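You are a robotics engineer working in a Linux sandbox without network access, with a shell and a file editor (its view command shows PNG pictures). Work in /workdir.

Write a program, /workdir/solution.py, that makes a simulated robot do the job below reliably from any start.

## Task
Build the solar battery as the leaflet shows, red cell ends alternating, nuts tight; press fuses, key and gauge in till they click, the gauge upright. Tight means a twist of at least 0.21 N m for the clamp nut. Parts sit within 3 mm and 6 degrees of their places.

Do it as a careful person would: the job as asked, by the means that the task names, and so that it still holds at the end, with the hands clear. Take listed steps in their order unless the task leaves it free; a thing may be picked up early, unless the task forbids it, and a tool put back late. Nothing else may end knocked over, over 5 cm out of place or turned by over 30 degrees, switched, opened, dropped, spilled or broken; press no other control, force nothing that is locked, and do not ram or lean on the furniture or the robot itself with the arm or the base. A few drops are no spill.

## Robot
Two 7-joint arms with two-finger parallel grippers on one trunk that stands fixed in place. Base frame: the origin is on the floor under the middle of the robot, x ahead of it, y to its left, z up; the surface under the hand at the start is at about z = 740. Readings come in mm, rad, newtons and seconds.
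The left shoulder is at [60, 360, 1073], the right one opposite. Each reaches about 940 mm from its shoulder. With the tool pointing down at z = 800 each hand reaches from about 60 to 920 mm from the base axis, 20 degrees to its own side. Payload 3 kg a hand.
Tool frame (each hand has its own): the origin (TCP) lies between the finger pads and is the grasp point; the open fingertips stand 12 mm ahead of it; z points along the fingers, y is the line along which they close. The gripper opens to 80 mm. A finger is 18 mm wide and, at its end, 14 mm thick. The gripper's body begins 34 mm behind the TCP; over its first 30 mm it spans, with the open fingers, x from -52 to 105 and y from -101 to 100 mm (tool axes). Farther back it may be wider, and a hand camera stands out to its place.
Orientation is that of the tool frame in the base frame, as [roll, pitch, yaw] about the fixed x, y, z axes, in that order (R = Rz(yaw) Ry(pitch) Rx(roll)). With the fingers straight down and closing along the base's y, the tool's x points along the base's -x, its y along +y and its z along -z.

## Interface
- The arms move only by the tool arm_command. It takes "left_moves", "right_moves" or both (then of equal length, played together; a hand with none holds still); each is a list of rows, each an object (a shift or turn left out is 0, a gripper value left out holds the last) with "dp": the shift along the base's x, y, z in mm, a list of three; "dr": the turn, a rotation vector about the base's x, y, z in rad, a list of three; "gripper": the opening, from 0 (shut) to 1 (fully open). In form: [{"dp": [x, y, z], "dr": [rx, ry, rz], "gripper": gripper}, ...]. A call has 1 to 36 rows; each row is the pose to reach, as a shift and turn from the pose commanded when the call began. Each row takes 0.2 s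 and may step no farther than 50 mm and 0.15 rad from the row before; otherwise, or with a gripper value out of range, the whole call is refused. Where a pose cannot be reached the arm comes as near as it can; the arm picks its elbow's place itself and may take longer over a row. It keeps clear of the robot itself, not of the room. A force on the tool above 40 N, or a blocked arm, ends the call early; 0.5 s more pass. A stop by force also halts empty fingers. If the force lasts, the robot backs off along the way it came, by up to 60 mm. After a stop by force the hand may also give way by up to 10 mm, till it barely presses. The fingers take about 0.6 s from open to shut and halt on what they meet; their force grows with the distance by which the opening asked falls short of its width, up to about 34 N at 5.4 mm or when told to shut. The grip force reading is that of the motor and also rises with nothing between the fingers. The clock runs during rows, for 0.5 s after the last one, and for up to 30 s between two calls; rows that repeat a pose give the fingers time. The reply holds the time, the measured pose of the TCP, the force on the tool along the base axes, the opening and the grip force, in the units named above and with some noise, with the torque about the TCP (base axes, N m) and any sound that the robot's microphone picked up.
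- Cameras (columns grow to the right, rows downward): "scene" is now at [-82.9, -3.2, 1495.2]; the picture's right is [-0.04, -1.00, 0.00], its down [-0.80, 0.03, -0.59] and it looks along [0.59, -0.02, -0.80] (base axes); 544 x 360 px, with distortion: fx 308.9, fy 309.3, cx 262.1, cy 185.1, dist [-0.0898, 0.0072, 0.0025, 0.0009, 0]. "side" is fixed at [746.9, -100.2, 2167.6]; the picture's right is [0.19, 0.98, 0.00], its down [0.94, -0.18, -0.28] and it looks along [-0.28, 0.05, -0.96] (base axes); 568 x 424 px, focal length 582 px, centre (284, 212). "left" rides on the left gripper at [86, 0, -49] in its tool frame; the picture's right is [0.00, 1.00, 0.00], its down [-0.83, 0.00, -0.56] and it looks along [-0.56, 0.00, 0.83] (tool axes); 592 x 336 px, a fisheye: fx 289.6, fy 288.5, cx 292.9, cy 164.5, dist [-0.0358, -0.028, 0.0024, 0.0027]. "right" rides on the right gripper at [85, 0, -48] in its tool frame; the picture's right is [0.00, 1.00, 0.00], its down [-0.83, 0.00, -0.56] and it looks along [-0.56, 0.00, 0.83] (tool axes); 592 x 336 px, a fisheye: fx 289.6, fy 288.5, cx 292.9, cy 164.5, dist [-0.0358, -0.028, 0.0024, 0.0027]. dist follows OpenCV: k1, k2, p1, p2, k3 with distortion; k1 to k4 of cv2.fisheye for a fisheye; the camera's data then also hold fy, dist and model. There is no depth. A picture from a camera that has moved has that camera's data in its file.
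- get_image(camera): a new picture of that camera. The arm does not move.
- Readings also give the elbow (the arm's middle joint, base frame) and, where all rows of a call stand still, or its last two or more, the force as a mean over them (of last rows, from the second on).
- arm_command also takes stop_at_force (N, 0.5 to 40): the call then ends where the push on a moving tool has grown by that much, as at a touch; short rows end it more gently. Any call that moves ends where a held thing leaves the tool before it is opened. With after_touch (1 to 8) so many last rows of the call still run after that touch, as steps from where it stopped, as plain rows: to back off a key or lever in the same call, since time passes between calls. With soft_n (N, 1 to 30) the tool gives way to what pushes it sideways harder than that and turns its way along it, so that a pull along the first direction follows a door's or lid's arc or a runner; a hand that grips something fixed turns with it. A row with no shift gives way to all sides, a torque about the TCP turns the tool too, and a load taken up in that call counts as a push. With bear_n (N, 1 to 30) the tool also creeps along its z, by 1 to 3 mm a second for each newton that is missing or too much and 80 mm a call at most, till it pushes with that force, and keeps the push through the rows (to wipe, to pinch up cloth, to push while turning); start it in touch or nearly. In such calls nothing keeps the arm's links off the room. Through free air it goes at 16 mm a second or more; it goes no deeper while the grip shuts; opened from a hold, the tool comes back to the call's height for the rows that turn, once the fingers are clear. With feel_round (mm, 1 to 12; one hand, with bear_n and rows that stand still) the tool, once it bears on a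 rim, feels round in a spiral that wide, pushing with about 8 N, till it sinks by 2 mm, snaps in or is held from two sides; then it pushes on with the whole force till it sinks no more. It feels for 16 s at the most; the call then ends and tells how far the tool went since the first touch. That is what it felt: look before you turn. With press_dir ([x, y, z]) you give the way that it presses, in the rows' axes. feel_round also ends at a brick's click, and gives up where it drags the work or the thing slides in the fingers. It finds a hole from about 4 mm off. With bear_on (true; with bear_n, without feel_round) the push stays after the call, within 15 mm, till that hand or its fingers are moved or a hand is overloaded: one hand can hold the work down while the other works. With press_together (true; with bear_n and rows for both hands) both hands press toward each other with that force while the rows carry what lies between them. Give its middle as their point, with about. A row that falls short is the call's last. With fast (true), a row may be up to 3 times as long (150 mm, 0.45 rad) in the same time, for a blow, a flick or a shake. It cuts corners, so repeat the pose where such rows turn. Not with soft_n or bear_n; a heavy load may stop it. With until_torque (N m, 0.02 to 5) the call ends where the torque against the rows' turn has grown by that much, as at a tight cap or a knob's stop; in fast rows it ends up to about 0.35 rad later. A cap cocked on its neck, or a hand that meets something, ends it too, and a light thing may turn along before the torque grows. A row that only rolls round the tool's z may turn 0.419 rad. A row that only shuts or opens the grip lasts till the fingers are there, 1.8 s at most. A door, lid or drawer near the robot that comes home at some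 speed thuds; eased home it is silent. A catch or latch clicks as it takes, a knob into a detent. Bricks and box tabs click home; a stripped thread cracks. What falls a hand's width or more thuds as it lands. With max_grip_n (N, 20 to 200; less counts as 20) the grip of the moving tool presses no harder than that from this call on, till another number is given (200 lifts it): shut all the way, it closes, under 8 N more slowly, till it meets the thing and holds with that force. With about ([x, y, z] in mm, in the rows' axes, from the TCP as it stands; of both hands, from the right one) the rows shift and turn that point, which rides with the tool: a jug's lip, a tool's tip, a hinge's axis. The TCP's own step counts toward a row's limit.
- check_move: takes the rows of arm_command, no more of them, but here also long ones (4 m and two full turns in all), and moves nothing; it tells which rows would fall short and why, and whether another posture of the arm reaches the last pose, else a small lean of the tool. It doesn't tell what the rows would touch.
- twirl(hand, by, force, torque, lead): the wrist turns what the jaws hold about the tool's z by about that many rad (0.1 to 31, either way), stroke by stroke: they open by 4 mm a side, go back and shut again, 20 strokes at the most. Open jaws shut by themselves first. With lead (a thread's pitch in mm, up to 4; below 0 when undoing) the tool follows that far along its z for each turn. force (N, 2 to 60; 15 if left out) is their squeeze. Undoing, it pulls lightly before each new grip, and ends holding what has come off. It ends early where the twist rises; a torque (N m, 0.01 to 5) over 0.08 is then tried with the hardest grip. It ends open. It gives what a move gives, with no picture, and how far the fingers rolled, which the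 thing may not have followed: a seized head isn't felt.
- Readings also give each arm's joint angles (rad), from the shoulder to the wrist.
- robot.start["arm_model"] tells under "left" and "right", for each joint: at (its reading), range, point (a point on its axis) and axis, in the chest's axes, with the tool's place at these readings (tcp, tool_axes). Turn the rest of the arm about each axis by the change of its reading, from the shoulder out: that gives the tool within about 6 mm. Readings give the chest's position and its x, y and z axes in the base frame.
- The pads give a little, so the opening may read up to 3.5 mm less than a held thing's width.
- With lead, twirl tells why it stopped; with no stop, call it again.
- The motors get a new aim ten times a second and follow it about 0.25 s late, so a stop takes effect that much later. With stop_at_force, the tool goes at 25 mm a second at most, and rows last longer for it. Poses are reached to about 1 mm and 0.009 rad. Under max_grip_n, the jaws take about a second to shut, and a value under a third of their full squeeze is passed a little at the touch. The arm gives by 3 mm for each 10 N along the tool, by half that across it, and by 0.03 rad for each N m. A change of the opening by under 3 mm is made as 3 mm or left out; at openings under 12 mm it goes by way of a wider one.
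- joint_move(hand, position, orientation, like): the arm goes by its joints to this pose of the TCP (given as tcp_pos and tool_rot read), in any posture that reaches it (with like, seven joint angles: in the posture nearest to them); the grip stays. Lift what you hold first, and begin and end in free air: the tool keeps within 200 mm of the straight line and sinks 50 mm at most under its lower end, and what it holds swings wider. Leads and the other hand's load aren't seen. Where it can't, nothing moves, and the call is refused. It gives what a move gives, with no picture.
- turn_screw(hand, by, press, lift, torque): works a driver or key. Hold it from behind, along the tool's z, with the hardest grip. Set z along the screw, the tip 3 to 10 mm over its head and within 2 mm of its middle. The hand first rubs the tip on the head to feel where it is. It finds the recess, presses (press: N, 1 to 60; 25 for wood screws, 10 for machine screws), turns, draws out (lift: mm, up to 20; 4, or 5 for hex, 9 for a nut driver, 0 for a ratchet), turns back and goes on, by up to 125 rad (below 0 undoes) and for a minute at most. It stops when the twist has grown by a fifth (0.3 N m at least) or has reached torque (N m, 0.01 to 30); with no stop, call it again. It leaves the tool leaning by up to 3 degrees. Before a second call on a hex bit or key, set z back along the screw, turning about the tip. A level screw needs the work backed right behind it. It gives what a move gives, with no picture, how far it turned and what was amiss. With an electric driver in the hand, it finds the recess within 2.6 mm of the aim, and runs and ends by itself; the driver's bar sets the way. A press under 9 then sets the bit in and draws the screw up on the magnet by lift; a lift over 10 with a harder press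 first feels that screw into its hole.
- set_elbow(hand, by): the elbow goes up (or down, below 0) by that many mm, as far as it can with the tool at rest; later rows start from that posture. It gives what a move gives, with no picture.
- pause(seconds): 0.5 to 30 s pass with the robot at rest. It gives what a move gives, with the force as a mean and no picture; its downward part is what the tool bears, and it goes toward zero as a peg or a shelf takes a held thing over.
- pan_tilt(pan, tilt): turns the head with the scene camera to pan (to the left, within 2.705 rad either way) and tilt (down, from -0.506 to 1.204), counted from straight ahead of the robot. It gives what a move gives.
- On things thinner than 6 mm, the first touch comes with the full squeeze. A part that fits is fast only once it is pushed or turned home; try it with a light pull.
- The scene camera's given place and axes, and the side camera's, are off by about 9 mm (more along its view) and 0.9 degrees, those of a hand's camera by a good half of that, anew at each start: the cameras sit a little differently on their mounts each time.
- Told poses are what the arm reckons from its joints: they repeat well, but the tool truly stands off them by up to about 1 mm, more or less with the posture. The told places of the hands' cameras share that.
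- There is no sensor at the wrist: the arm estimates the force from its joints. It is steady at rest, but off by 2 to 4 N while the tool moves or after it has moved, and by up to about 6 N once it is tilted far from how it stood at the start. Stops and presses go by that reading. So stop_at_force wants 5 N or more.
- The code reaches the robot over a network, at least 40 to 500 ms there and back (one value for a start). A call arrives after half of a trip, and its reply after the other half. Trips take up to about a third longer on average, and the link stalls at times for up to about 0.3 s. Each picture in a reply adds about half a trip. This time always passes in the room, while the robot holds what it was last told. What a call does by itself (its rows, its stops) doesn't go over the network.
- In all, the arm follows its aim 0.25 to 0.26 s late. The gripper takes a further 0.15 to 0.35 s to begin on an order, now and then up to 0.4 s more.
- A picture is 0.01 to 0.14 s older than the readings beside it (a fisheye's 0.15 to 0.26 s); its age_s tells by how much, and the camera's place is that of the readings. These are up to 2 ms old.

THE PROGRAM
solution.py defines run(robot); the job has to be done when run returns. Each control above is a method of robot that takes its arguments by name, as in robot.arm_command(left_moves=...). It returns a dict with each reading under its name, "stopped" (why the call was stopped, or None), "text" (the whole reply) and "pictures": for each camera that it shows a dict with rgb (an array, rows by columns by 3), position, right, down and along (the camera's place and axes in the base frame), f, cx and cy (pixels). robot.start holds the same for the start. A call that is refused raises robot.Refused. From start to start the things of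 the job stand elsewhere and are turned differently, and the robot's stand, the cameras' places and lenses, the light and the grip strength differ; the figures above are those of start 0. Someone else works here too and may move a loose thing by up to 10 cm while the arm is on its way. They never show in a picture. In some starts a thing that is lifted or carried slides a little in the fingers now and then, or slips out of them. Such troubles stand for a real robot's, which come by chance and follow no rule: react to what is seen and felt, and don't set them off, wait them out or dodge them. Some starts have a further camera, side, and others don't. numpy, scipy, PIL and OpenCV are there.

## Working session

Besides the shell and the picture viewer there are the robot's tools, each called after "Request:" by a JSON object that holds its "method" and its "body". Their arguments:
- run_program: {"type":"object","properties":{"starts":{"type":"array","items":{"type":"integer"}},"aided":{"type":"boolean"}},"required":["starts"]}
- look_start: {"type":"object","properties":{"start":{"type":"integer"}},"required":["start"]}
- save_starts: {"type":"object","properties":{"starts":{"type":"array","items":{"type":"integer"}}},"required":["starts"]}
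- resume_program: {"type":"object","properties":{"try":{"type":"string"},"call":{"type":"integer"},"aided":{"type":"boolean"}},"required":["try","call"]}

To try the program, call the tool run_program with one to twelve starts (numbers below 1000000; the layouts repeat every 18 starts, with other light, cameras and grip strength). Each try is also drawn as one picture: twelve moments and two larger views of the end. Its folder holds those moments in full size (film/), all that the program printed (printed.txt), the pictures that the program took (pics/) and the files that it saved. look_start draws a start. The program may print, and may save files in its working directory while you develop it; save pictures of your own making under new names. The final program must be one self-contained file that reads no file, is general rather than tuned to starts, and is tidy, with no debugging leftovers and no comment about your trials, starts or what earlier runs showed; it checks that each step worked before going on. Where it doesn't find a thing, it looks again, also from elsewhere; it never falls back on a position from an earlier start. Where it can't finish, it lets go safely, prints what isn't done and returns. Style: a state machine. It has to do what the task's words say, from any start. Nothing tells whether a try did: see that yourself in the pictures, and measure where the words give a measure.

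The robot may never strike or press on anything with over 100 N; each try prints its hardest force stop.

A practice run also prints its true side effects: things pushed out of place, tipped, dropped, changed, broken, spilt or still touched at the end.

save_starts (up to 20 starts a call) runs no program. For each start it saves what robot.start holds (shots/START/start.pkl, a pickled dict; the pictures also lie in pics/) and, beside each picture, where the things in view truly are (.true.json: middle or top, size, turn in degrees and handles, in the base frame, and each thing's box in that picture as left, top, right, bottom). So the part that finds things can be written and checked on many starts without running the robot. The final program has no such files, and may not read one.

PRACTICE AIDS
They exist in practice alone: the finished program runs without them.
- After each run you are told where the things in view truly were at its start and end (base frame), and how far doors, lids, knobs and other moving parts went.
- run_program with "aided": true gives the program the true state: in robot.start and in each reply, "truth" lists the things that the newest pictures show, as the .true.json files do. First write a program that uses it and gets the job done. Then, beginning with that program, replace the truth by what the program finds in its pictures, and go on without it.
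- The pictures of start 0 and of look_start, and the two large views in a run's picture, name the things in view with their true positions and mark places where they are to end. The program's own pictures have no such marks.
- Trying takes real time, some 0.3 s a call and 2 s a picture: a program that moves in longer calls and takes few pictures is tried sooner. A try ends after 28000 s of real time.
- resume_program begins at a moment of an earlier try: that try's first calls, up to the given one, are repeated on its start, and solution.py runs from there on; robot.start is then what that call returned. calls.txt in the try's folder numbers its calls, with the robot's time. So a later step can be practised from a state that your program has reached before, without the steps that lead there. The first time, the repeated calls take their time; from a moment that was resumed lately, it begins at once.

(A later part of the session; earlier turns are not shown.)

```bash
cd /workdir; cat src/e_arm.py; grep -n "PRESSURE_PLATE" -r src | head; sed -n '/^def leaflet_steps/,/^class /p' src/i_plan.py | head -60; cat runs/025_start92/printed.txt | tail -40 | cut -c1-200
```

```text
# ---------------------------------------------------------------- an arm

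ROW_SHIFT, ROW_TURN, MOST_ROWS = 45.0, 0.135, 36
WRIST_RADIUS, GIVE = 62.0, 0.33


def yaw_and_tilt(T):
    """A tool's orientation as a turn about the vertical from DOWN, followed by a tilt."""
    tilt = swing(-Z, T[:3, 2])
    return heading(rot(-tilt) @ T[:3, :3] @ DOWN), tilt


def between(A, B, winding=0, shift=ROW_SHIFT, turn=ROW_TURN):
    """Evenly spaced tool poses after A up to B; winding adds full turns about the vertical."""
    (yaw_a, tilt_a), (yaw_b, tilt_b) = yaw_and_tilt(A), yaw_and_tilt(B)
    yaw, way = wrap(yaw_b - yaw_a) + 2 * PI * winding, B[:3, 3] - A[:3, 3]
    lean = max(length(tilt_a), length(tilt_b))
    swept = math.hypot(yaw, length(tilt_b - tilt_a)) * (1 + 0.25 * lean)
    n = max(1, math.ceil(length(way) / shift), math.ceil(swept / turn))
    return [pose(A[:3, 3] + way * t, rot(tilt_a + (tilt_b - tilt_a) * t) @ rot(Z * (yaw_a + yaw * t)) @ DOWN)
            for t in np.arange(1, n + 1) / n]


class Arm:
    def __init__(self, robot, name):
        self.robot, self.name, self.side = robot, name, 1 if name == "left" else -1
        model = robot.start["arm_model"][name]
        chest = pose(robot.start["chest position"], np.array(robot.start["chest axes"]).T)
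        self.zero, self.limits = np.array(model["at"]), np.array(model["range"])
        self.pivots, self.axes = apply(chest, model["point"]), unit(model["axis"]) @ chest[:3, :3].T
        self.home = chest @ pose(model["tcp"], np.array(model["tool_axes"]).T)
        self.lens = Lens()
        self.held = self.grip = self.in_hand = None
        self.clicks = 0
        self.read(robot.start)
        ready = pose([460, 360 * self.side, 1075], DOWN)
        course = self.course(self.joints, self.T, ready)
        self.ready = (course[1], ready) if course else (self.joints, self.T)

    def read(self, reply):
        own = {key[len(self.name) + 1:]: value for key, value in reply.items() if key.startswith(self.name + "_")}
        self.T = pose(own["tcp_pos"], Rotation.from_euler("xyz", own["tool_rot"]).as_matrix())
        self.joints, self.opening = np.array(own["joint angles"]), own["grip_width"]
        self.force, self.torque = np.array(own["contact_force"]), np.array(own["torque"])
        self.text = reply["text"]
        self.clicks += any(line.startswith("heard") and ("snap" in line or "click" in line) for line in self.text.split("\n"))
        if self.held:
            self.held.T = self.T @ self.in_hand

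    def chain(self, joints):
        """The tool's pose at these joint angles, a point on each joint's axis, and the axes."""
        R, at, pivots, axes = np.eye(3), np.zeros(3), [], []
        for pivot, axis, turn in zip(self.pivots, self.axes, joints - self.zero):
            pivots.append(R @ pivot + at)
            axes.append(R @ axis)
            R = R @ rot(axis * turn)
            at = pivots[-1] - R @ pivot
        return pose(at, R) @ self.home, np.array(pivots), np.array(axes)

    def wrist(self, joints):
        """The middles of balls that hold the wrist and the near half of the forearm."""
        T, pivots, axes = self.chain(joints)
        crank = np.linspace(pivots[5], apply(T, -Z * 215), 3)
        forearm = np.linspace(pivots[5], (pivots[5] + pivots[3]) / 2, 5)
        return np.vstack([crank, forearm + 45 * axes[5], forearm - 45 * axes[5]])

    def follow(self, joints, poses):
        """The joint angles after moving through the poses, or None if one is out of comfortable reach."""
        spare = np.array([0.15, 0.15, 0.15, 0.08, 0.15, 0.1, 0.25])
        low, high = np.minimum(self.limits[:, 0] + spare, joints), np.maximum(self.limits[:, 1] - spare, joints)
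        low[3] = min(0.6, joints[3])
        for goal in poses:
            for _ in range(8):
                T, pivots, axes = self.chain(joints)
                error = np.r_[(goal[:3, 3] - T[:3, 3]) / 300, cv2.Rodrigues(goal[:3, :3] @ T[:3, :3].T)[0][:, 0]]
                if length(error) < 0.01:
                    break
                jacobian = np.hstack([np.cross(axes, T[:3, 3] - pivots) / 300, axes]).T
                step = jacobian.T @ np.linalg.solve(jacobian @ jacobian.T + 0.002 * np.eye(6), error)
                joints = np.clip(joints + step, low, high)
            else:
                return None
        return joints

    def course(self, joints, A, B):
        """The winding by which the tool gets from A to B, and the joint angles there; None if there is no way."""
        turn = wrap(yaw_and_tilt(B)[0] - yaw_and_tilt(A)[0])
        for winding in (0, -int(np.sign(turn))):
            wrist = joints[6] + self.side * (turn + 2 * PI * winding)
            if self.limits[6, 0] - 1.5 < wrist < self.limits[6, 1] + 1.5:
                there = self.follow(joints, between(A, B, winding, 150, 0.5))
                if there is not None:
                    return winding, there
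        return None

    def play(self, poses, opening=None, **options):
        """Moves through the poses. Returns why the robot stopped early, or None."""
        while poses:
            turns = np.cumsum([length(rotvec(b @ inv(a))) for a, b in zip([self.T] + poses, poses)])
            n = min(MOST_ROWS, int(np.searchsorted(turns, 3.0)))
            rows = [{"dp": (T[:3, 3] - self.T[:3, 3]).tolist(), "dr": rotvec(T @ inv(self.T)).tolist()} for T in poses[:n]]
            if opening is not None:
                rows[0]["gripper"] = float(np.clip(opening / FULL_OPENING, 0, 1))
            reply = self.robot.arm_command(**{self.name + "_moves": rows}, **options)
            self.read(reply)
            if reply["stopped"] or "out of reach" in self.text:
                return reply["stopped"] or "out of reach"
            poses = poses[n:] and between(self.T, poses[n]) + poses[n + 1:]
        return None

    def travel(self, poses, opening=None):
        """Moves through free air and comes to rest."""
        stopped = self.play(poses + poses[-1:], opening)
        if stopped or length(self.T[:3, 3] - poses[-1][:3, 3]) > 12:
            raise Trouble(f"the {self.name} arm was stopped: {stopped or 'it fell short'}")

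    def line(self, goal, opening=None, shift=ROW_SHIFT):
        self.travel(between(self.T, goal, shift=shift), opening)

    def usual_posture(self):
        """The joint angles that the planner expects at the tool's pose, if the arm has drifted away from them."""
        course = self.course(*self.ready, self.T)
        return course[1] if course and np.abs(course[1] - self.joints).max() > 0.35 else None

    def take_posture(self, joints, T):
        """Goes by the joints to a pose, in the posture nearest to these angles, if the robot allows it."""
        orientation = Rotation.from_matrix(T[:3, :3]).as_euler("xyz")
        with suppress(self.robot.Refused):
            self.read(self.robot.joint_move(hand=self.name, position=T[:3, 3].tolist(),
                                            orientation=orientation.tolist(), like=joints.tolist()))

    def unwound(self, spare):
        """The tool's pose, rolled as far as it takes to have the last joint that far from its ends."""
        roll = np.clip(self.joints[6], self.limits[6, 0] + spare, self.limits[6, 1] - spare) - self.joints[6]
        return turned(self.T, self.chain(self.joints)[2][6] * roll, self.T[:3, 3])

    def fingers(self, opening):
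        """Opens or shuts the fingers and waits for them."""
        self.play([self.T] * 3, opening)

    def let_go(self, opening):
        self.held = self.grip = None
        self.fingers(opening)

    def touch(self, goal, force, step):
        """Goes slowly to a goal, or till it touches something. Tells whether it did."""
        return bool(self.play(between(self.T, goal, shift=step) + [goal], stop_at_force=force))

    def press(self, force, rows=6, **options):
        """Pushes straight down with a force, and eases off again."""
        self.play([self.T] * rows, bear_n=force, press_dir=[0, 0, -1], **options)
        self.play([shifted(self.T, Z * GIVE * max(0.0, self.force[2] - 2))] * 2)

    def twirl(self, by, torque):
        """Screws down what stands between the fingers. Tells whether the torque was reached."""
        reply = self.robot.twirl(hand=self.name, by=by, force=20, torque=torque, lead=PITCH)
        self.read(reply)
        return "torque asked" in (reply["stopped"] or "")

    def wring(self, by):
        """Grips as hard as it can and screws down by a further angle."""
        self.fingers(0)
        self.play([turned(self.T, -Z * turn, self.T[:3, 3]) for turn in [*fenced(0, by, 0.04), by]])

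    def has_lost(self):
        """Whether the fingers have closed over the place of what they held."""
        return self.opening < (4 if self.grip.rough else self.grip.width - 5)
src/i_plan.py:35:        Step(PRESSURE_PLATE, pose([0, 0, SHOULDER]), ROD_TOP - SHOULDER),
src/b_models.py:287:PRESSURE_PLATE = Shape(
src/j_job.py:82:        chart.find([PRESSURE_PLATE, FULL_RACK, BLOCK] + [CELL] * 4)
def leaflet_steps():
    washer = FLOOR + WASHER_TOP
    return [
        *[Step(FUSES[colour], pose([SOCKET_X, y, DECK - 12]), 12, "click") for colour, y in FUSE_Y.items()],
        Step(KEY, pose([SOCKET_X, KEY_Y, DECK - 16]), 16, "click"),
        Step(GAUGE, pose([SOCKET_X, GAUGE_Y, DECK - 14]), 14, "click"),
        *[Step(INSULATOR, pose([0, y, FLOOR]), 40 - FLOOR) for y in SLOT_Y],
        *[Step(CELL, pose([0, y, FLOOR], rot(Z * PI * k)), 40 - FLOOR) for k, y in enumerate(POCKET_Y)],
        *[Step(LINK, pose([POST_X * (-1) ** k, y, washer]), 10) for k, y in enumerate(SLOT_Y)],
        Step(TERMINALS["red"], pose([-POST_X, POCKET_Y[0], washer]), 10),
        Step(TERMINALS["black"], pose([-POST_X, POCKET_Y[3], washer]), 10),
        Step(PRESSURE_PLATE, pose([0, 0, SHOULDER]), ROD_TOP - SHOULDER),
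        *[Step(NUT, pose([0, y, SHOULDER + 12]), ROD_TOP - SHOULDER - 12, "screw") for y in ROD_Y]]


@dataclass
class Hold:
    in hand 668 [-0.3  0.4 -0. ] roll 0.0 0.84 -0.44 
    in hand 671 [-0.1 -0.6 -0. ] roll 0.0 0.7 -0.32 
    case [-0.96 -0.86  0.24] 0.59 345
    case [-0.96 -0.86  0.24] 0.59 345
    in hand 673 [0.  0.5 0. ] roll 0.0 0.73 -0.31 
    case [ 0.25 -0.95 -0.45] 0.51 690
    sunk [ 0.39 -0.18  7.85] [-0.6  0.4  0.3]
      [676] twirl: fingers rolled: 19.024 | strokes: 7
    twirl 0 [-0.5   0.3   1.35]
      [678] twirl: fingers rolled: 16.057 | strokes: 6
    twirl 0 [-0.7   0.5  -1.85]
      [680] twirl: fingers rolled: 2.827 | strokes: 3 | stopped: the twist at the wrist rose to the torque asked for
    twirl 1 [-0.9   1.    0.55]
      [682] twirl: fingers rolled: 0.035 | strokes: 2 | stopped: the twist at the wrist rose to the torque asked for
    twirl 2 [ 0.6   0.8  -0.75]
    case [ 0.19 -0.94 -0.05] 0.57 410
    check [-0.08 -0.25 -0.22] [ 0.6 -0.9  0. ] 0.78 
@689 nut at [ 373. -285.  749.] right w30 p[ 0.  0. 17.] z[ 0.  0. -1.] to [ 570. -159.  887.] yaw 0.0 cpu 106
    sight 696 [ 0.  -0.5  0. ] [ 0. -0.  0.] 0.83 
    sight 698 [ 0.2 -0.2  0.7] [-0.  -0.2 -0. ] 0.83 
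    sight 701 [-0.2  0.1 -0.4] [ 0.2 -0.1  0.2] 0.81 
    in hand 703 [-0. -0. -0.] roll 0.0 0.87 -0.42 
    in hand 707 [0.1 0.1 0. ] roll 0.0 0.84 -0.43 
    case [-0.1   0.12  0.01] 0.8 195
    case [-0.1   0.12  0.01] 0.8 195
    in hand 709 [-0.1 -0.1 -0. ] roll 0.0 0.81 -0.44 
    case [-0.17  0.14  0.14] 0.81 419
    sunk [-0.19 -0.06  8.39] [ 0.4 -0.8  0.7]
      [712] twirl: fingers rolled: 17.104 | strokes: 6
    twirl 0 [ 0.1  -0.3   2.29]
      [714] twirl: fingers rolled: 15.882 | strokes: 6
    twirl 0 [ 0.2   0.2  -2.91]
      [716] twirl: fingers rolled: 4.73 | strokes: 5 | stopped: the twist at the wrist rose to the torque asked for
    twirl 1 [ 0.1   0.1  -1.21]
      [718] twirl: fingers rolled: 0.384 | strokes: 2 | stopped: the twist at the wrist rose to the torque asked for
    twirl 2 [ 0.1  -0.1  -0.31]
    case [-0.72 -0.71  1.76] 0.72 596
    check [ 0.14  0.12 -1.54] [-0.  1. -0.] 0.76 
the battery is built
calls 727 cpu 108 done 20 troubles [('insulating plate', 1), ('link', 1), ('nut', 1)]
```

```bash
cd /workdir; cat src/b_models.py
```

```text
# ---------------------------------------------------------------- shapes

class Box:
    def __init__(self, x, y, z, colour=None):
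        self.low, self.high = np.array([x, y, z], float).T
        self.middle, self.half = (self.low + self.high) / 2, (self.high - self.low) / 2
        self.colour = colour

    def distance(self, points):
        d = np.abs(points - self.middle) - self.half
        return length(np.maximum(d, 0)) + np.minimum(d.max(-1), 0)

    def span(self, start, way):
        """Where the lines start + t * way enter and leave."""
        way = np.where(np.abs(way) < 1e-9, 1e-9, way)
        a, b = (self.low - start) / way, (self.high - start) / way
        return np.minimum(a, b).max(-1), np.maximum(a, b).min(-1)

    def faces(self, step, spacing=spread):
        """Points on the surface, their normals and the area that each stands for."""
        for k, side in itertools.product(range(3), (-1, 1)):
            if self.half[k] == 0 and side < 0:
                continue
            axes = [spacing(lo, hi, step) for lo, hi in zip(self.low, self.high)]
            axes[k] = [self.middle[k] + side * self.half[k]]
            points = lattice(*axes)
            area = 4 * np.prod(np.delete(self.half, k))
            if area > 0:
                yield points, np.tile(np.eye(3)[k] * side, (len(points), 1)), area / len(points)

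    def edges(self, step):
        """Points on the edges, their tangents and the normals of the two faces that meet there."""
        flat = self.half[2] == 0
        for k, si, sj in itertools.product(range(3), (-1, 1), (-1, 1)):
            i, j = [n for n in range(3) if n != k]
            if self.half[k] < 1.5 or (flat and sj < 0):
                continue
            along = spread(self.low[k] + 0.7, self.high[k] - 0.7, step)
            points = np.tile(self.middle, (len(along), 1))
            points[:, k] = along
            points[:, i] += si * self.half[i]
            points[:, j] += sj * self.half[j]
            e = np.eye(3)
            yield [points] + [np.tile(v, (len(along), 1)) for v in (e[k], Z if flat else e[i] * si, e[j] * sj)]


class Cylinder:
    """Its axis is along z."""

    def __init__(self, diameter, z, colour=None, at=(0, 0)):
        self.radius, self.colour = diameter / 2, colour
        self.low = np.array([at[0] - self.radius, at[1] - self.radius, z[0]], float)
        self.high = np.array([at[0] + self.radius, at[1] + self.radius, z[1]], float)
        self.middle, self.half = (self.low + self.high) / 2, (self.high - self.low) / 2

    def distance(self, points):
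        q = points - self.middle
        d = np.stack([length(q[..., :2]) - self.radius, np.abs(q[..., 2]) - self.half[2]], -1)
        return length(np.maximum(d, 0)) + np.minimum(d.max(-1), 0)

    def span(self, start, way):
        q = start - self.middle
        a = np.maximum(np.sum(way[..., :2] ** 2, -1), 1e-9)
        b = np.sum(q[..., :2] * way[..., :2], -1)
        square = b * b - a * (np.sum(q[..., :2] ** 2, -1) - self.radius ** 2)
        root = np.sqrt(np.maximum(square, 0))
        rise = np.where(np.abs(way[..., 2]) < 1e-9, 1e-9, way[..., 2])
        lo, hi = (-self.half[2] - q[..., 2]) / rise, (self.half[2] - q[..., 2]) / rise
        enter = np.maximum((-b - root) / a, np.minimum(lo, hi))
        leave = np.minimum((-b + root) / a, np.maximum(lo, hi))
        return enter, np.where(square > 0, leave, -np.inf)

    def ring(self, radius, step):
        a = np.arange(n := max(8, round(2 * PI * radius / step))) * 2 * PI / n
        return np.stack([np.cos(a), np.sin(a), 0 * a], -1)

    def faces(self, step, spacing=spread):
        if self.half[2] > 0:
            out, rise = self.ring(self.radius, step), spacing(-self.half[2], self.half[2], step)
            points = (self.middle + out * self.radius + rise[:, None, None] * Z).reshape(-1, 3)
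            yield points, np.tile(out, (len(rise), 1)), 4 * PI * self.radius * self.half[2] / len(points)
        disc = lattice(*[spread(-self.radius, self.radius, min(step, self.radius))] * 2, [0])
        disc = disc[length(disc) < self.radius]
        for side in (1, -1) if self.half[2] > 0 else (1,):
            normals = np.tile(Z * side, (len(disc), 1))
            yield self.middle + disc + normals * self.half[2], normals, PI * self.radius ** 2 / len(disc)

    def edges(self, step):
        out = self.ring(self.radius, step)
        for side in (1, -1) if self.half[2] > 0 else (1,):
            cap = np.tile(Z * side, (len(out), 1))
            points = self.middle + out * self.radius + cap * self.half[2]
            yield [points, np.cross(Z, out), out if self.half[2] > 0 else cap, cap]

    def outline(self, eye, step):
        """The two lines along which the mantle is seen edge-on from the eye."""
        toward = (eye - self.middle) * [1, 1, 0]
        rise = spread(0.7 - self.half[2], self.half[2] - 0.7, step)
        if self.half[2] < 1.5 or length(toward) < 1.2 * self.radius:
            return
        for side in (-1, 1):
            out = rot(Z * side * math.acos(self.radius / length(toward))) @ unit(toward)
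            yield self.middle + out * self.radius + rise[:, None] * Z, np.tile(Z, (len(rise), 1)), out


def box(sx, sy, z, colour=None, at=(0, 0)):
    return Box((at[0] - sx / 2, at[0] + sx / 2), (at[1] - sy / 2, at[1] + sy / 2), z, colour)


def patch(sx, sy, z, colour, at=(0, 0)):
    return box(sx, sy, (z, z), colour, at)


def spot(diameter, z, colour, at=(0, 0)):
    return Cylinder(diameter, (z, z), colour, at)


@dataclass(eq=False)
class Grip:
    """A way to hold a part: the tool's pose in the part's frame, and the width between the pads.

    hanging is the part's turn when the fingers come straight down on it. A rough grip may turn the part as it shuts.
    """
    T: np.ndarray
    width: float
    cost: float
    hanging: np.ndarray
    rough: bool = False

    @property
    def approach(self):
        return -self.hanging[2]


def grips(tips, closing, approach, width, leans=(), cost=0.0, turns=2):
    """The fingers come along approach till their tips reach a point, at each of the turns about that line and
    leaning either way about the line along which they close."""
    found = []
    for k, lean in itertools.product(range(turns), (0, *leans, *-np.array(leans))):
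        y = rot(approach * 2 * PI * k / turns) @ closing
        z = rot(y * lean) @ approach
        pad = np.array(tips) - approach * (9 * math.cos(lean) + 8.5 * abs(math.sin(lean)))
        found.append(Grip(pose(pad - 3 * z, np.array([np.cross(y, z), y, z]).T), width, cost + 6 * abs(lean),
                          DOWN @ [np.cross(y, approach), y, approach]))
    return found


def flank_grips(depth, z, closing, width, leans, cost=0.0):
    """The fingers come from either side at a height, till their tips are that deep past the part's axis."""
    across = np.cross(closing, Z)
    return [grip for way in (across, -across) for grip in grips(way * depth + Z * z, closing, way, width, leans, cost)]


class Shape:
    """A rigid thing, upright as in the leaflet, with its origin under its middle.

    marks are flat patches and holes on faces that look up. rests are the turns in which it can lie, the usual one
    first. folds is the number of turns about z that leave it alike, 0 for a round thing.
    """

    def __init__(self, name, solids, marks=(), step=2.5, folds=1, rests=((0, 0, 0),), grips=()):
        self.name, self.solids, self.marks, self.step = name, solids, marks, step
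        self.folds, self.rests, self.grips = folds, [rot(r) for r in rests], grips
        self.low, self.high = np.min([s.low for s in solids], 0), np.max([s.high for s in solids], 0)
        self.middle, self.radius = (self.low + self.high) / 2, length(self.high - self.low) / 2
        self.colour = max(solids, key=lambda s: np.prod(s.half)).colour
        self.wires = [(s.colour, np.vstack([p for p, _, _ in s.faces(12, fenced)])) for s in (*solids, *marks)]
        self.hull = np.vstack([p for s in solids for p, _, _ in s.faces(max(4, step), fenced)])
        self.hull = self.hull[self.distance(self.hull) > -0.1]

        edges = [np.vstack(c) for c in zip(*(e for s in (*solids, *marks) for e in s.edges(step)))]
        bare = self.distance(edges[0] + 0.3 * (edges[2] + edges[3])) > 0.1
        self.edge, self.tangent, self.face_a, self.face_b = (c[bare] for c in edges)

        skin = []
        for solid in (*solids, *marks):
            for points, normals, area in solid.faces(1.2 * step):
                keep = self.distance(points + 0.3 * normals) > 0.1
                for mark in marks[marks.index(solid) + 1:] if solid in marks else marks:
                    keep &= mark.distance(points) > 0.05
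                if solid.colour and keep.any():
                    n = keep.sum()
                    skin.append((points[keep], normals[keep], np.full(n, area), np.full(n, COLOURS.index(solid.colour))))
        self.skin, self.normal, self.area, self.paint = (np.concatenate(c) for c in zip(*skin))

    def distance(self, points):
        return np.min([s.distance(points) for s in self.solids], 0)

    def hides(self, points, eye):
        """Which points (in the shape's frame) it hides from the eye."""
        way, hidden = eye - points, np.zeros(len(points), bool)
        for solid in self.solids:
            enter, leave = solid.span(points, way)
            hidden |= (leave > np.maximum(enter, 0)) & (enter < 1)
        return hidden

    def contours(self, eye):
        """The points on edges and outlines that the eye sees, and their tangents, in the shape's frame."""
        look = unit(eye - self.edge)
        a, b = np.sum(look * self.face_a, 1), np.sum(look * self.face_b, 1)
        facing = np.maximum(a, b) > 0.12
        points, tangents = [self.edge[facing]], [self.tangent[facing]]
        lifted = [(self.edge + 0.3 * (self.face_a + self.face_b))[facing]]
        for solid in self.solids:
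            if isinstance(solid, Cylinder):
                for line, along, out in solid.outline(eye, self.step):
                    points.append(line)
                    tangents.append(along)
                    lifted.append(line + 0.3 * out)
        seen = ~self.hides(np.vstack(lifted), eye)
        return np.vstack(points)[seen], np.vstack(tangents)[seen]


# ---------------------------------------------------------------- the things of the job

COLOURS = ["table", "red", "orange", "yellow", "lime", "blue", "wood", "black", "grey", "white", "brass", "metal"]

DECK, FLOOR, SHOULDER, ROD_TOP = 32.0, 8.0, 135.0, 162.0
SOCKET_X = -80.0
FUSE_Y = {"red": 98.0, "blue": 52.0, "yellow": 6.0}
KEY_Y, GAUGE_Y = -46.0, -100.0
POCKET_Y, SLOT_Y, ROD_Y = (66.0, 22.0, -22.0, -66.0), (44.0, 0.0, -44.0), (110.0, -110.0)
POST_X, WASHER_TOP, PITCH = 15.0, 107.0, 1.25
RACK_FLOOR, RACK_Y = 5.0, (45.0, 0.0, -45.0)

CASE = Shape("case", [
    Box((-113, -37), (-125, 125), (5, DECK), "grey"), Box((-37, 37), (-125, 125), (5, 40), "grey"),
    Box((-116, 40), (-128, 128), (0, 5)),
    *[Cylinder(14, (40, SHOULDER), at=(0, y)) for y in ROD_Y],
    *[Cylinder(8, (SHOULDER, ROD_TOP), at=(0, y)) for y in ROD_Y]], [
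    *[patch(53.6, 28.6, 40, "black", (0, y)) for y in POCKET_Y],
    *[patch(59.4, 9.4, 40, "black", (0, y)) for y in SLOT_Y],
    *[patch(4, 23, DECK, "black", (SOCKET_X, y)) for y in FUSE_Y.values()],
    *[patch(13, 40, DECK, colour, (SOCKET_X - 23, y)) for colour, y in FUSE_Y.items()],
    spot(12.8, DECK, "black", (SOCKET_X, KEY_Y)), spot(30.8, DECK, "black", (SOCKET_X, GAUGE_Y))], step=5)
BLOCK = Shape("wooden block", [box(50, 200, (0, 22), "wood")], step=5, folds=2)
RACK = Shape("rack", [box(80, 140, (0, 20), "wood")], step=5, folds=2)
FULL_RACK = Shape(
    "full rack", [*RACK.solids, *[box(58, 8, (20, RACK_FLOOR + 75), "lime", (0, y)) for y in RACK_Y]], step=5, folds=2)
LEAFLET = Shape("leaflet", [box(300, 420, (0, 4), "metal")], step=10, rests=[(0, -PI / 3, 0)])

LEANS = (0.15, 0.3, 0.45)
UPRIGHT, UPSIDE_DOWN, ON_X, ON_Y = np.array([(0, 0, 0), (PI, 0, 0), (0, PI / 2, 0), (PI / 2, 0, 0)])
FUSES = {colour: Shape(
    colour + " fuse", [box(8.8, 28.8, (12.5, 34), colour), *[box(1, 8.2, (0, 12.5), "metal", (0, y)) for y in (-7, 7)]],
    step=2, folds=2, rests=[ON_X, UPRIGHT, UPSIDE_DOWN, ON_Y],
    grips=[*grips((0, 0, 18), X, -Z, 9, LEANS), *grips((0, 0, 23), Y, -Z, 29, LEANS, 6), *grips((0, 0, 28), X, Z, 9, LEANS),
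           *[grip for z, cost in ((12, 1.5), (15, 0.7), (18, 0), (24, 0.5)) for grip in flank_grips(3, z, Y, 29, LEANS, cost)]])
    for colour in FUSE_Y}
KEY = Shape(
    "key", [box(8.6, 32.8, (20, 37.5), "red"), Cylinder(22, (15.5, 19), "red"), Cylinder(12, (0, 15.5), "red")],
    step=2, folds=2, rests=[(0, 1.89, 0), UPRIGHT, UPSIDE_DOWN, ON_Y],
    grips=[*grips((0, 0, 22.5), X, -Z, 9, LEANS), *grips((0, 0, 14), X, Z, 12, LEANS), *flank_grips(6, 2, X, 12, LEANS, 3),
           *[grip for z, depth, cost in ((21, 7.5, 1), (24, 6.5, 0.5), (27, 5.5, 0), (24, 4, 2))
             for grip in flank_grips(depth, z, Y, 34, (0.15, 0.32, 0.5), cost)]])
GAUGE = Shape(
    "gauge", [Cylinder(37.8, (14.3, 25), "black"), Cylinder(27.6, (0, 14.3), "black"), Cylinder(32.2, (25, 26.5), "white")],
    folds=0, rests=[UPRIGHT, UPSIDE_DOWN, ON_X],
    grips=[*grips((0, 0, 16.5), Y, -Z, 38, LEANS[:2], turns=16), *grips((0, 0, 11), Y, Z, 28, LEANS[:2], turns=4),
           *flank_grips(9, 1, Y, 28, LEANS[:2]), *flank_grips(9, 24, Y, 38, LEANS)])
INSULATOR = Shape(
    "insulating plate", [box(58, 8, (0, 75), "lime")], step=4, folds=2, rests=[UPRIGHT, ON_Y, ON_X],
    grips=[*grips((0, 0, 56), X, -Z, 58, LEANS),
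           *[grip for x in (0, -18, 18) for grip in grips((x, 0, 56), Y, -Z, 8, LEANS, 20 + abs(x) / 2)],
           *flank_grips(2.5, 37, X, 58, LEANS), *flank_grips(-6, 37, Y, 8, LEANS)])
CELL_TOP = [box(26, 27, (102, 105), "red", (-13, 0)), box(26, 27, (102, 105), "black", (13, 0)),
            *[Cylinder(14, (105, WASHER_TOP), "metal", (x, 0)) for x in (-POST_X, POST_X)],
            *[Cylinder(6, (WASHER_TOP, 117), "metal", (x, 0)) for x in (-POST_X, POST_X)]]
CELL_HEAD = Shape("cell's head", [box(52, 27, (0, 102)), *CELL_TOP], step=1.5)
CELL = Shape(
    "cell", [box(52, 27, (0, 102), "blue"), *CELL_TOP], step=3.5, rests=[UPRIGHT, ON_Y, -ON_Y, ON_X, -ON_X],
    grips=[*grips((0, 0, 84), X, -Z, 52, LEANS),
           *[grip for x in (0, -12, 12) for grip in grips((x, 0, 86), Y, -Z, 27, LEANS, 1 + abs(x) / 3)],
           *flank_grips(9, 52, X, 52, LEANS), *flank_grips(3, 52, Y, 27, LEANS)])
LINK = Shape(
    "link", [box(14.8, 17.8, (3, 18.5), "orange"), box(14.6, 61.5, (0, 3), "orange")],
    [spot(8.2, 3, None, (0, y)) for y in (-22, 22)], step=2, folds=2, rests=[UPRIGHT, ON_X, UPSIDE_DOWN],
    grips=[*grips((0, 0, 5), X, -Z, 15, LEANS), *grips((0, 0, 6.5), Y, -Z, 18, LEANS, 3), *grips((0, 0, 7), Y, Z, 61.5, LEANS),
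           *flank_grips(6, 1.5, Y, 61.5, LEANS), *flank_grips(6, 15.5, Y, 18, LEANS[:2])])
TERMINALS = {colour: Shape(
    colour + " terminal", [Cylinder(17.4, (0, 20), colour), Cylinder(12, (20, 36.5), colour), Cylinder(8, (36.5, 42), "brass")],
    step=2, folds=0, rests=[UPRIGHT, ON_X],
    grips=[*grips((0, 0, 23), Y, -Z, 12, LEANS[:2], turns=12), *flank_grips(7.5, 8, Y, 18, LEANS)])
    for colour in ("red", "black")}
PRESSURE_PLATE = Shape(
    "pressure plate", [box(54, 248, (0, 12), "white")],
    [*[spot(9.6, 12, None, (0, y)) for y in ROD_Y], *[spot(15, 12, None, (-POST_X, y)) for y in (66, -66)],
     patch(16, 16, 12, "red", (8, 66)), patch(16, 16, 12, "black", (8, -66))], step=4,
    grips=[grip for y in (0, -12, 12) for grip in grips((0, y, 2.5), X, -Z, 54, LEANS[:2], abs(y) / 3)])
NUT = Shape(
    "nut", [Cylinder(29.8, (5.5, 17), "black"), Cylinder(17.5, (0, 5.5))], [spot(8.3, 17, "black")],
    step=2, folds=0, rests=[UPRIGHT, UPSIDE_DOWN, ON_X],
    grips=[*grips((0, 0, 5), Y, -Z, 30, turns=12), *grips((0, 0, 15), Y, Z, 30, LEANS[:2], turns=4),
           *flank_grips(6, 10.5, Y, 30, LEANS), *flank_grips(6, 7, Y, 30, LEANS, 1)])


@dataclass(eq=False)
class Thing:
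    shape: Shape
    T: np.ndarray
    fitted: bool = False
    quality: float = 0.0

    @property
    def middle(self):
        return apply(self.T, self.shape.middle)

    @property
    def fixed(self):
        return self.fitted or self.shape in (CASE, LEAFLET)

    @property
    def upright(self):
        return self.T[2, 2] > 0.9

    @property
    def upside_down(self):
        return self.T[2, 2] < -0.8

    def hides(self, points, eye):
        way = eye - points
        t = np.clip(np.sum((self.middle - points) * way, 1) / np.sum(way * way, 1), 0, 1)
        near = length(points + t[:, None] * way - self.middle) < self.shape.radius
        if near.any():
            back = inv(self.T)
            near[near] = self.shape.hides(apply(back, points[near]), apply(back, eye))
        return near
```

```bash
cd /workdir; grep -n -A22 "pressure plate at" runs/025_start92/printed.txt | cut -c1-200; cat ed.py; cat t37.py; python3 t37.py runs/025_start92 610 630 | cut -c1-260
```

```text
305:@594 pressure plate at [371. -43. 746.] right w54 p[ 0.  0. 14.] z[ 0.  0. -1.] to [570. -50. 875.] yaw 1.6 cpu 96
306-    sight 596 [-0.5  0.5  0.4] [-0.  -0.1  0.2] 0.95 
307-    sight 598 [-0.   0.2 -0.2] [ 0.1 -0.   0. ] 0.95 
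308-    sight 601 [ 0.   0.2 -0. ] [ 0.   0.3 -0. ] 0.94 
309-    in hand 603 [-0.   0.1 -0. ] roll 0.0 0.82 -0.01 
310-    in hand 606 [-0.  -0.1 -0. ] roll 0.0 0.84 -0.05 
311-    case [0. 0. 0.] 0.0 0
312-    case [0. 0. 0.] 0.0 0
313-    in hand 608 [ 0. -0. -0.] roll 0.0 0.86 -0.03 
314-    case [0.17 0.07 0.56] 0.27 200
315-    sunk [ 0.21  0.41 15.29] [ 0.   0.7 -0.4]
316-    pressed [ 0.61  0.31 14.29] [0.6 0.8 4.3]
317-    follow [-0.74  1.04  0.41 -0.   -0.    0.  ] [0.76, 0.12, 0.14, 0.76]
318-    case [-0.07  0.01  0.69] 0.65 1150
319-    check [ 0.65 -0.63  0.23] [-0.1 -1.9 -0.2] 0.46 
320-@624 nut at [ 367. -200.  749.] left w30 p[ 0.  0. 17.] z[ 0.  0. -1.] to [569.  61. 887.] yaw -0.5 cpu 102
321-    sight 627 [ 0.1 -0.4 -0.5] [ 0.1  0.  -0. ] 0.82 
322-    sight 629 [-0.   0.1  0.5] [0.2 0.2 0.1] 0.83 
323-    sight 632 [ 0.4 -0.1 -0.6] [-0.  -0.2 -0.2] 0.83 
324-    in hand 634 [-0.   0.6 -0. ] roll 0.0 0.84 -0.44 
325-    in hand 637 [-0.  -0.2  0. ] roll 0.0 0.87 -0.56 
326-    case [ 0.6  -0.51  0.43] 0.64 277
327-    case [ 0.6  -0.51  0.43] 0.64 277
def sub(f,a,b):
    f='/workdir/'+f; s=open(f).read(); assert s.count(a)==1,(f,s.count(a),a); open(f,'w').write(s.replace(a,b))
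def cut(f,a,b,new):
    """replace from the start of a up to (not including) b"""
    f='/workdir/'+f; s=open(f).read(); i=s.index(a); j=s.index(b,i) if b else len(s); open(f,'w').write(s[:i]+new+s[j:])
# t37.py RUN lo hi: calls
import pickle,sys,glob,numpy as np
from scipy.spatial.transform import Rotation as R
d=pickle.load(open(glob.glob(f'runs/{sys.argv[1]}*/rec.pkl')[0],'rb'))
for n in range(int(sys.argv[2]),int(sys.argv[3])+1):
    if n-d['n0']>=len(d['log']): break
    nm,kw,r=d['log'][n-d['n0']]
    if 'left_tcp_pos' not in r: continue
    a=kw.get('hand') or ('left' if 'left_moves' in kw else 'right'); rows=kw.get(a+'_moves',[{}])
    print(n,nm[:5],a,len(rows),'dp',np.round(rows[-1].get('dp',0)),'g',rows[0].get('gripper') and round(rows[0]['gripper']*80),'->',np.round(r[a+'_tcp_pos']),R.from_euler('xyz',r[a+'_tool_rot']).as_matrix()[:,2].round(2),r[a+'_grip_width'],np.round(r[a+'_contact_force']),(r['stopped'] or '')[:40])Traceback (most recent call last):
  File "/workdir/t37.py", line 4, in <module>
    d=pickle.load(open(glob.glob(f'runs/{sys.argv[1]}*/rec.pkl')[0],'rb'))
                       ~~~~~~~~~~~~~~~~~~~~~~~~~~~~~~~~~~~~~~~~~^^^
IndexError: list index out of range
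```

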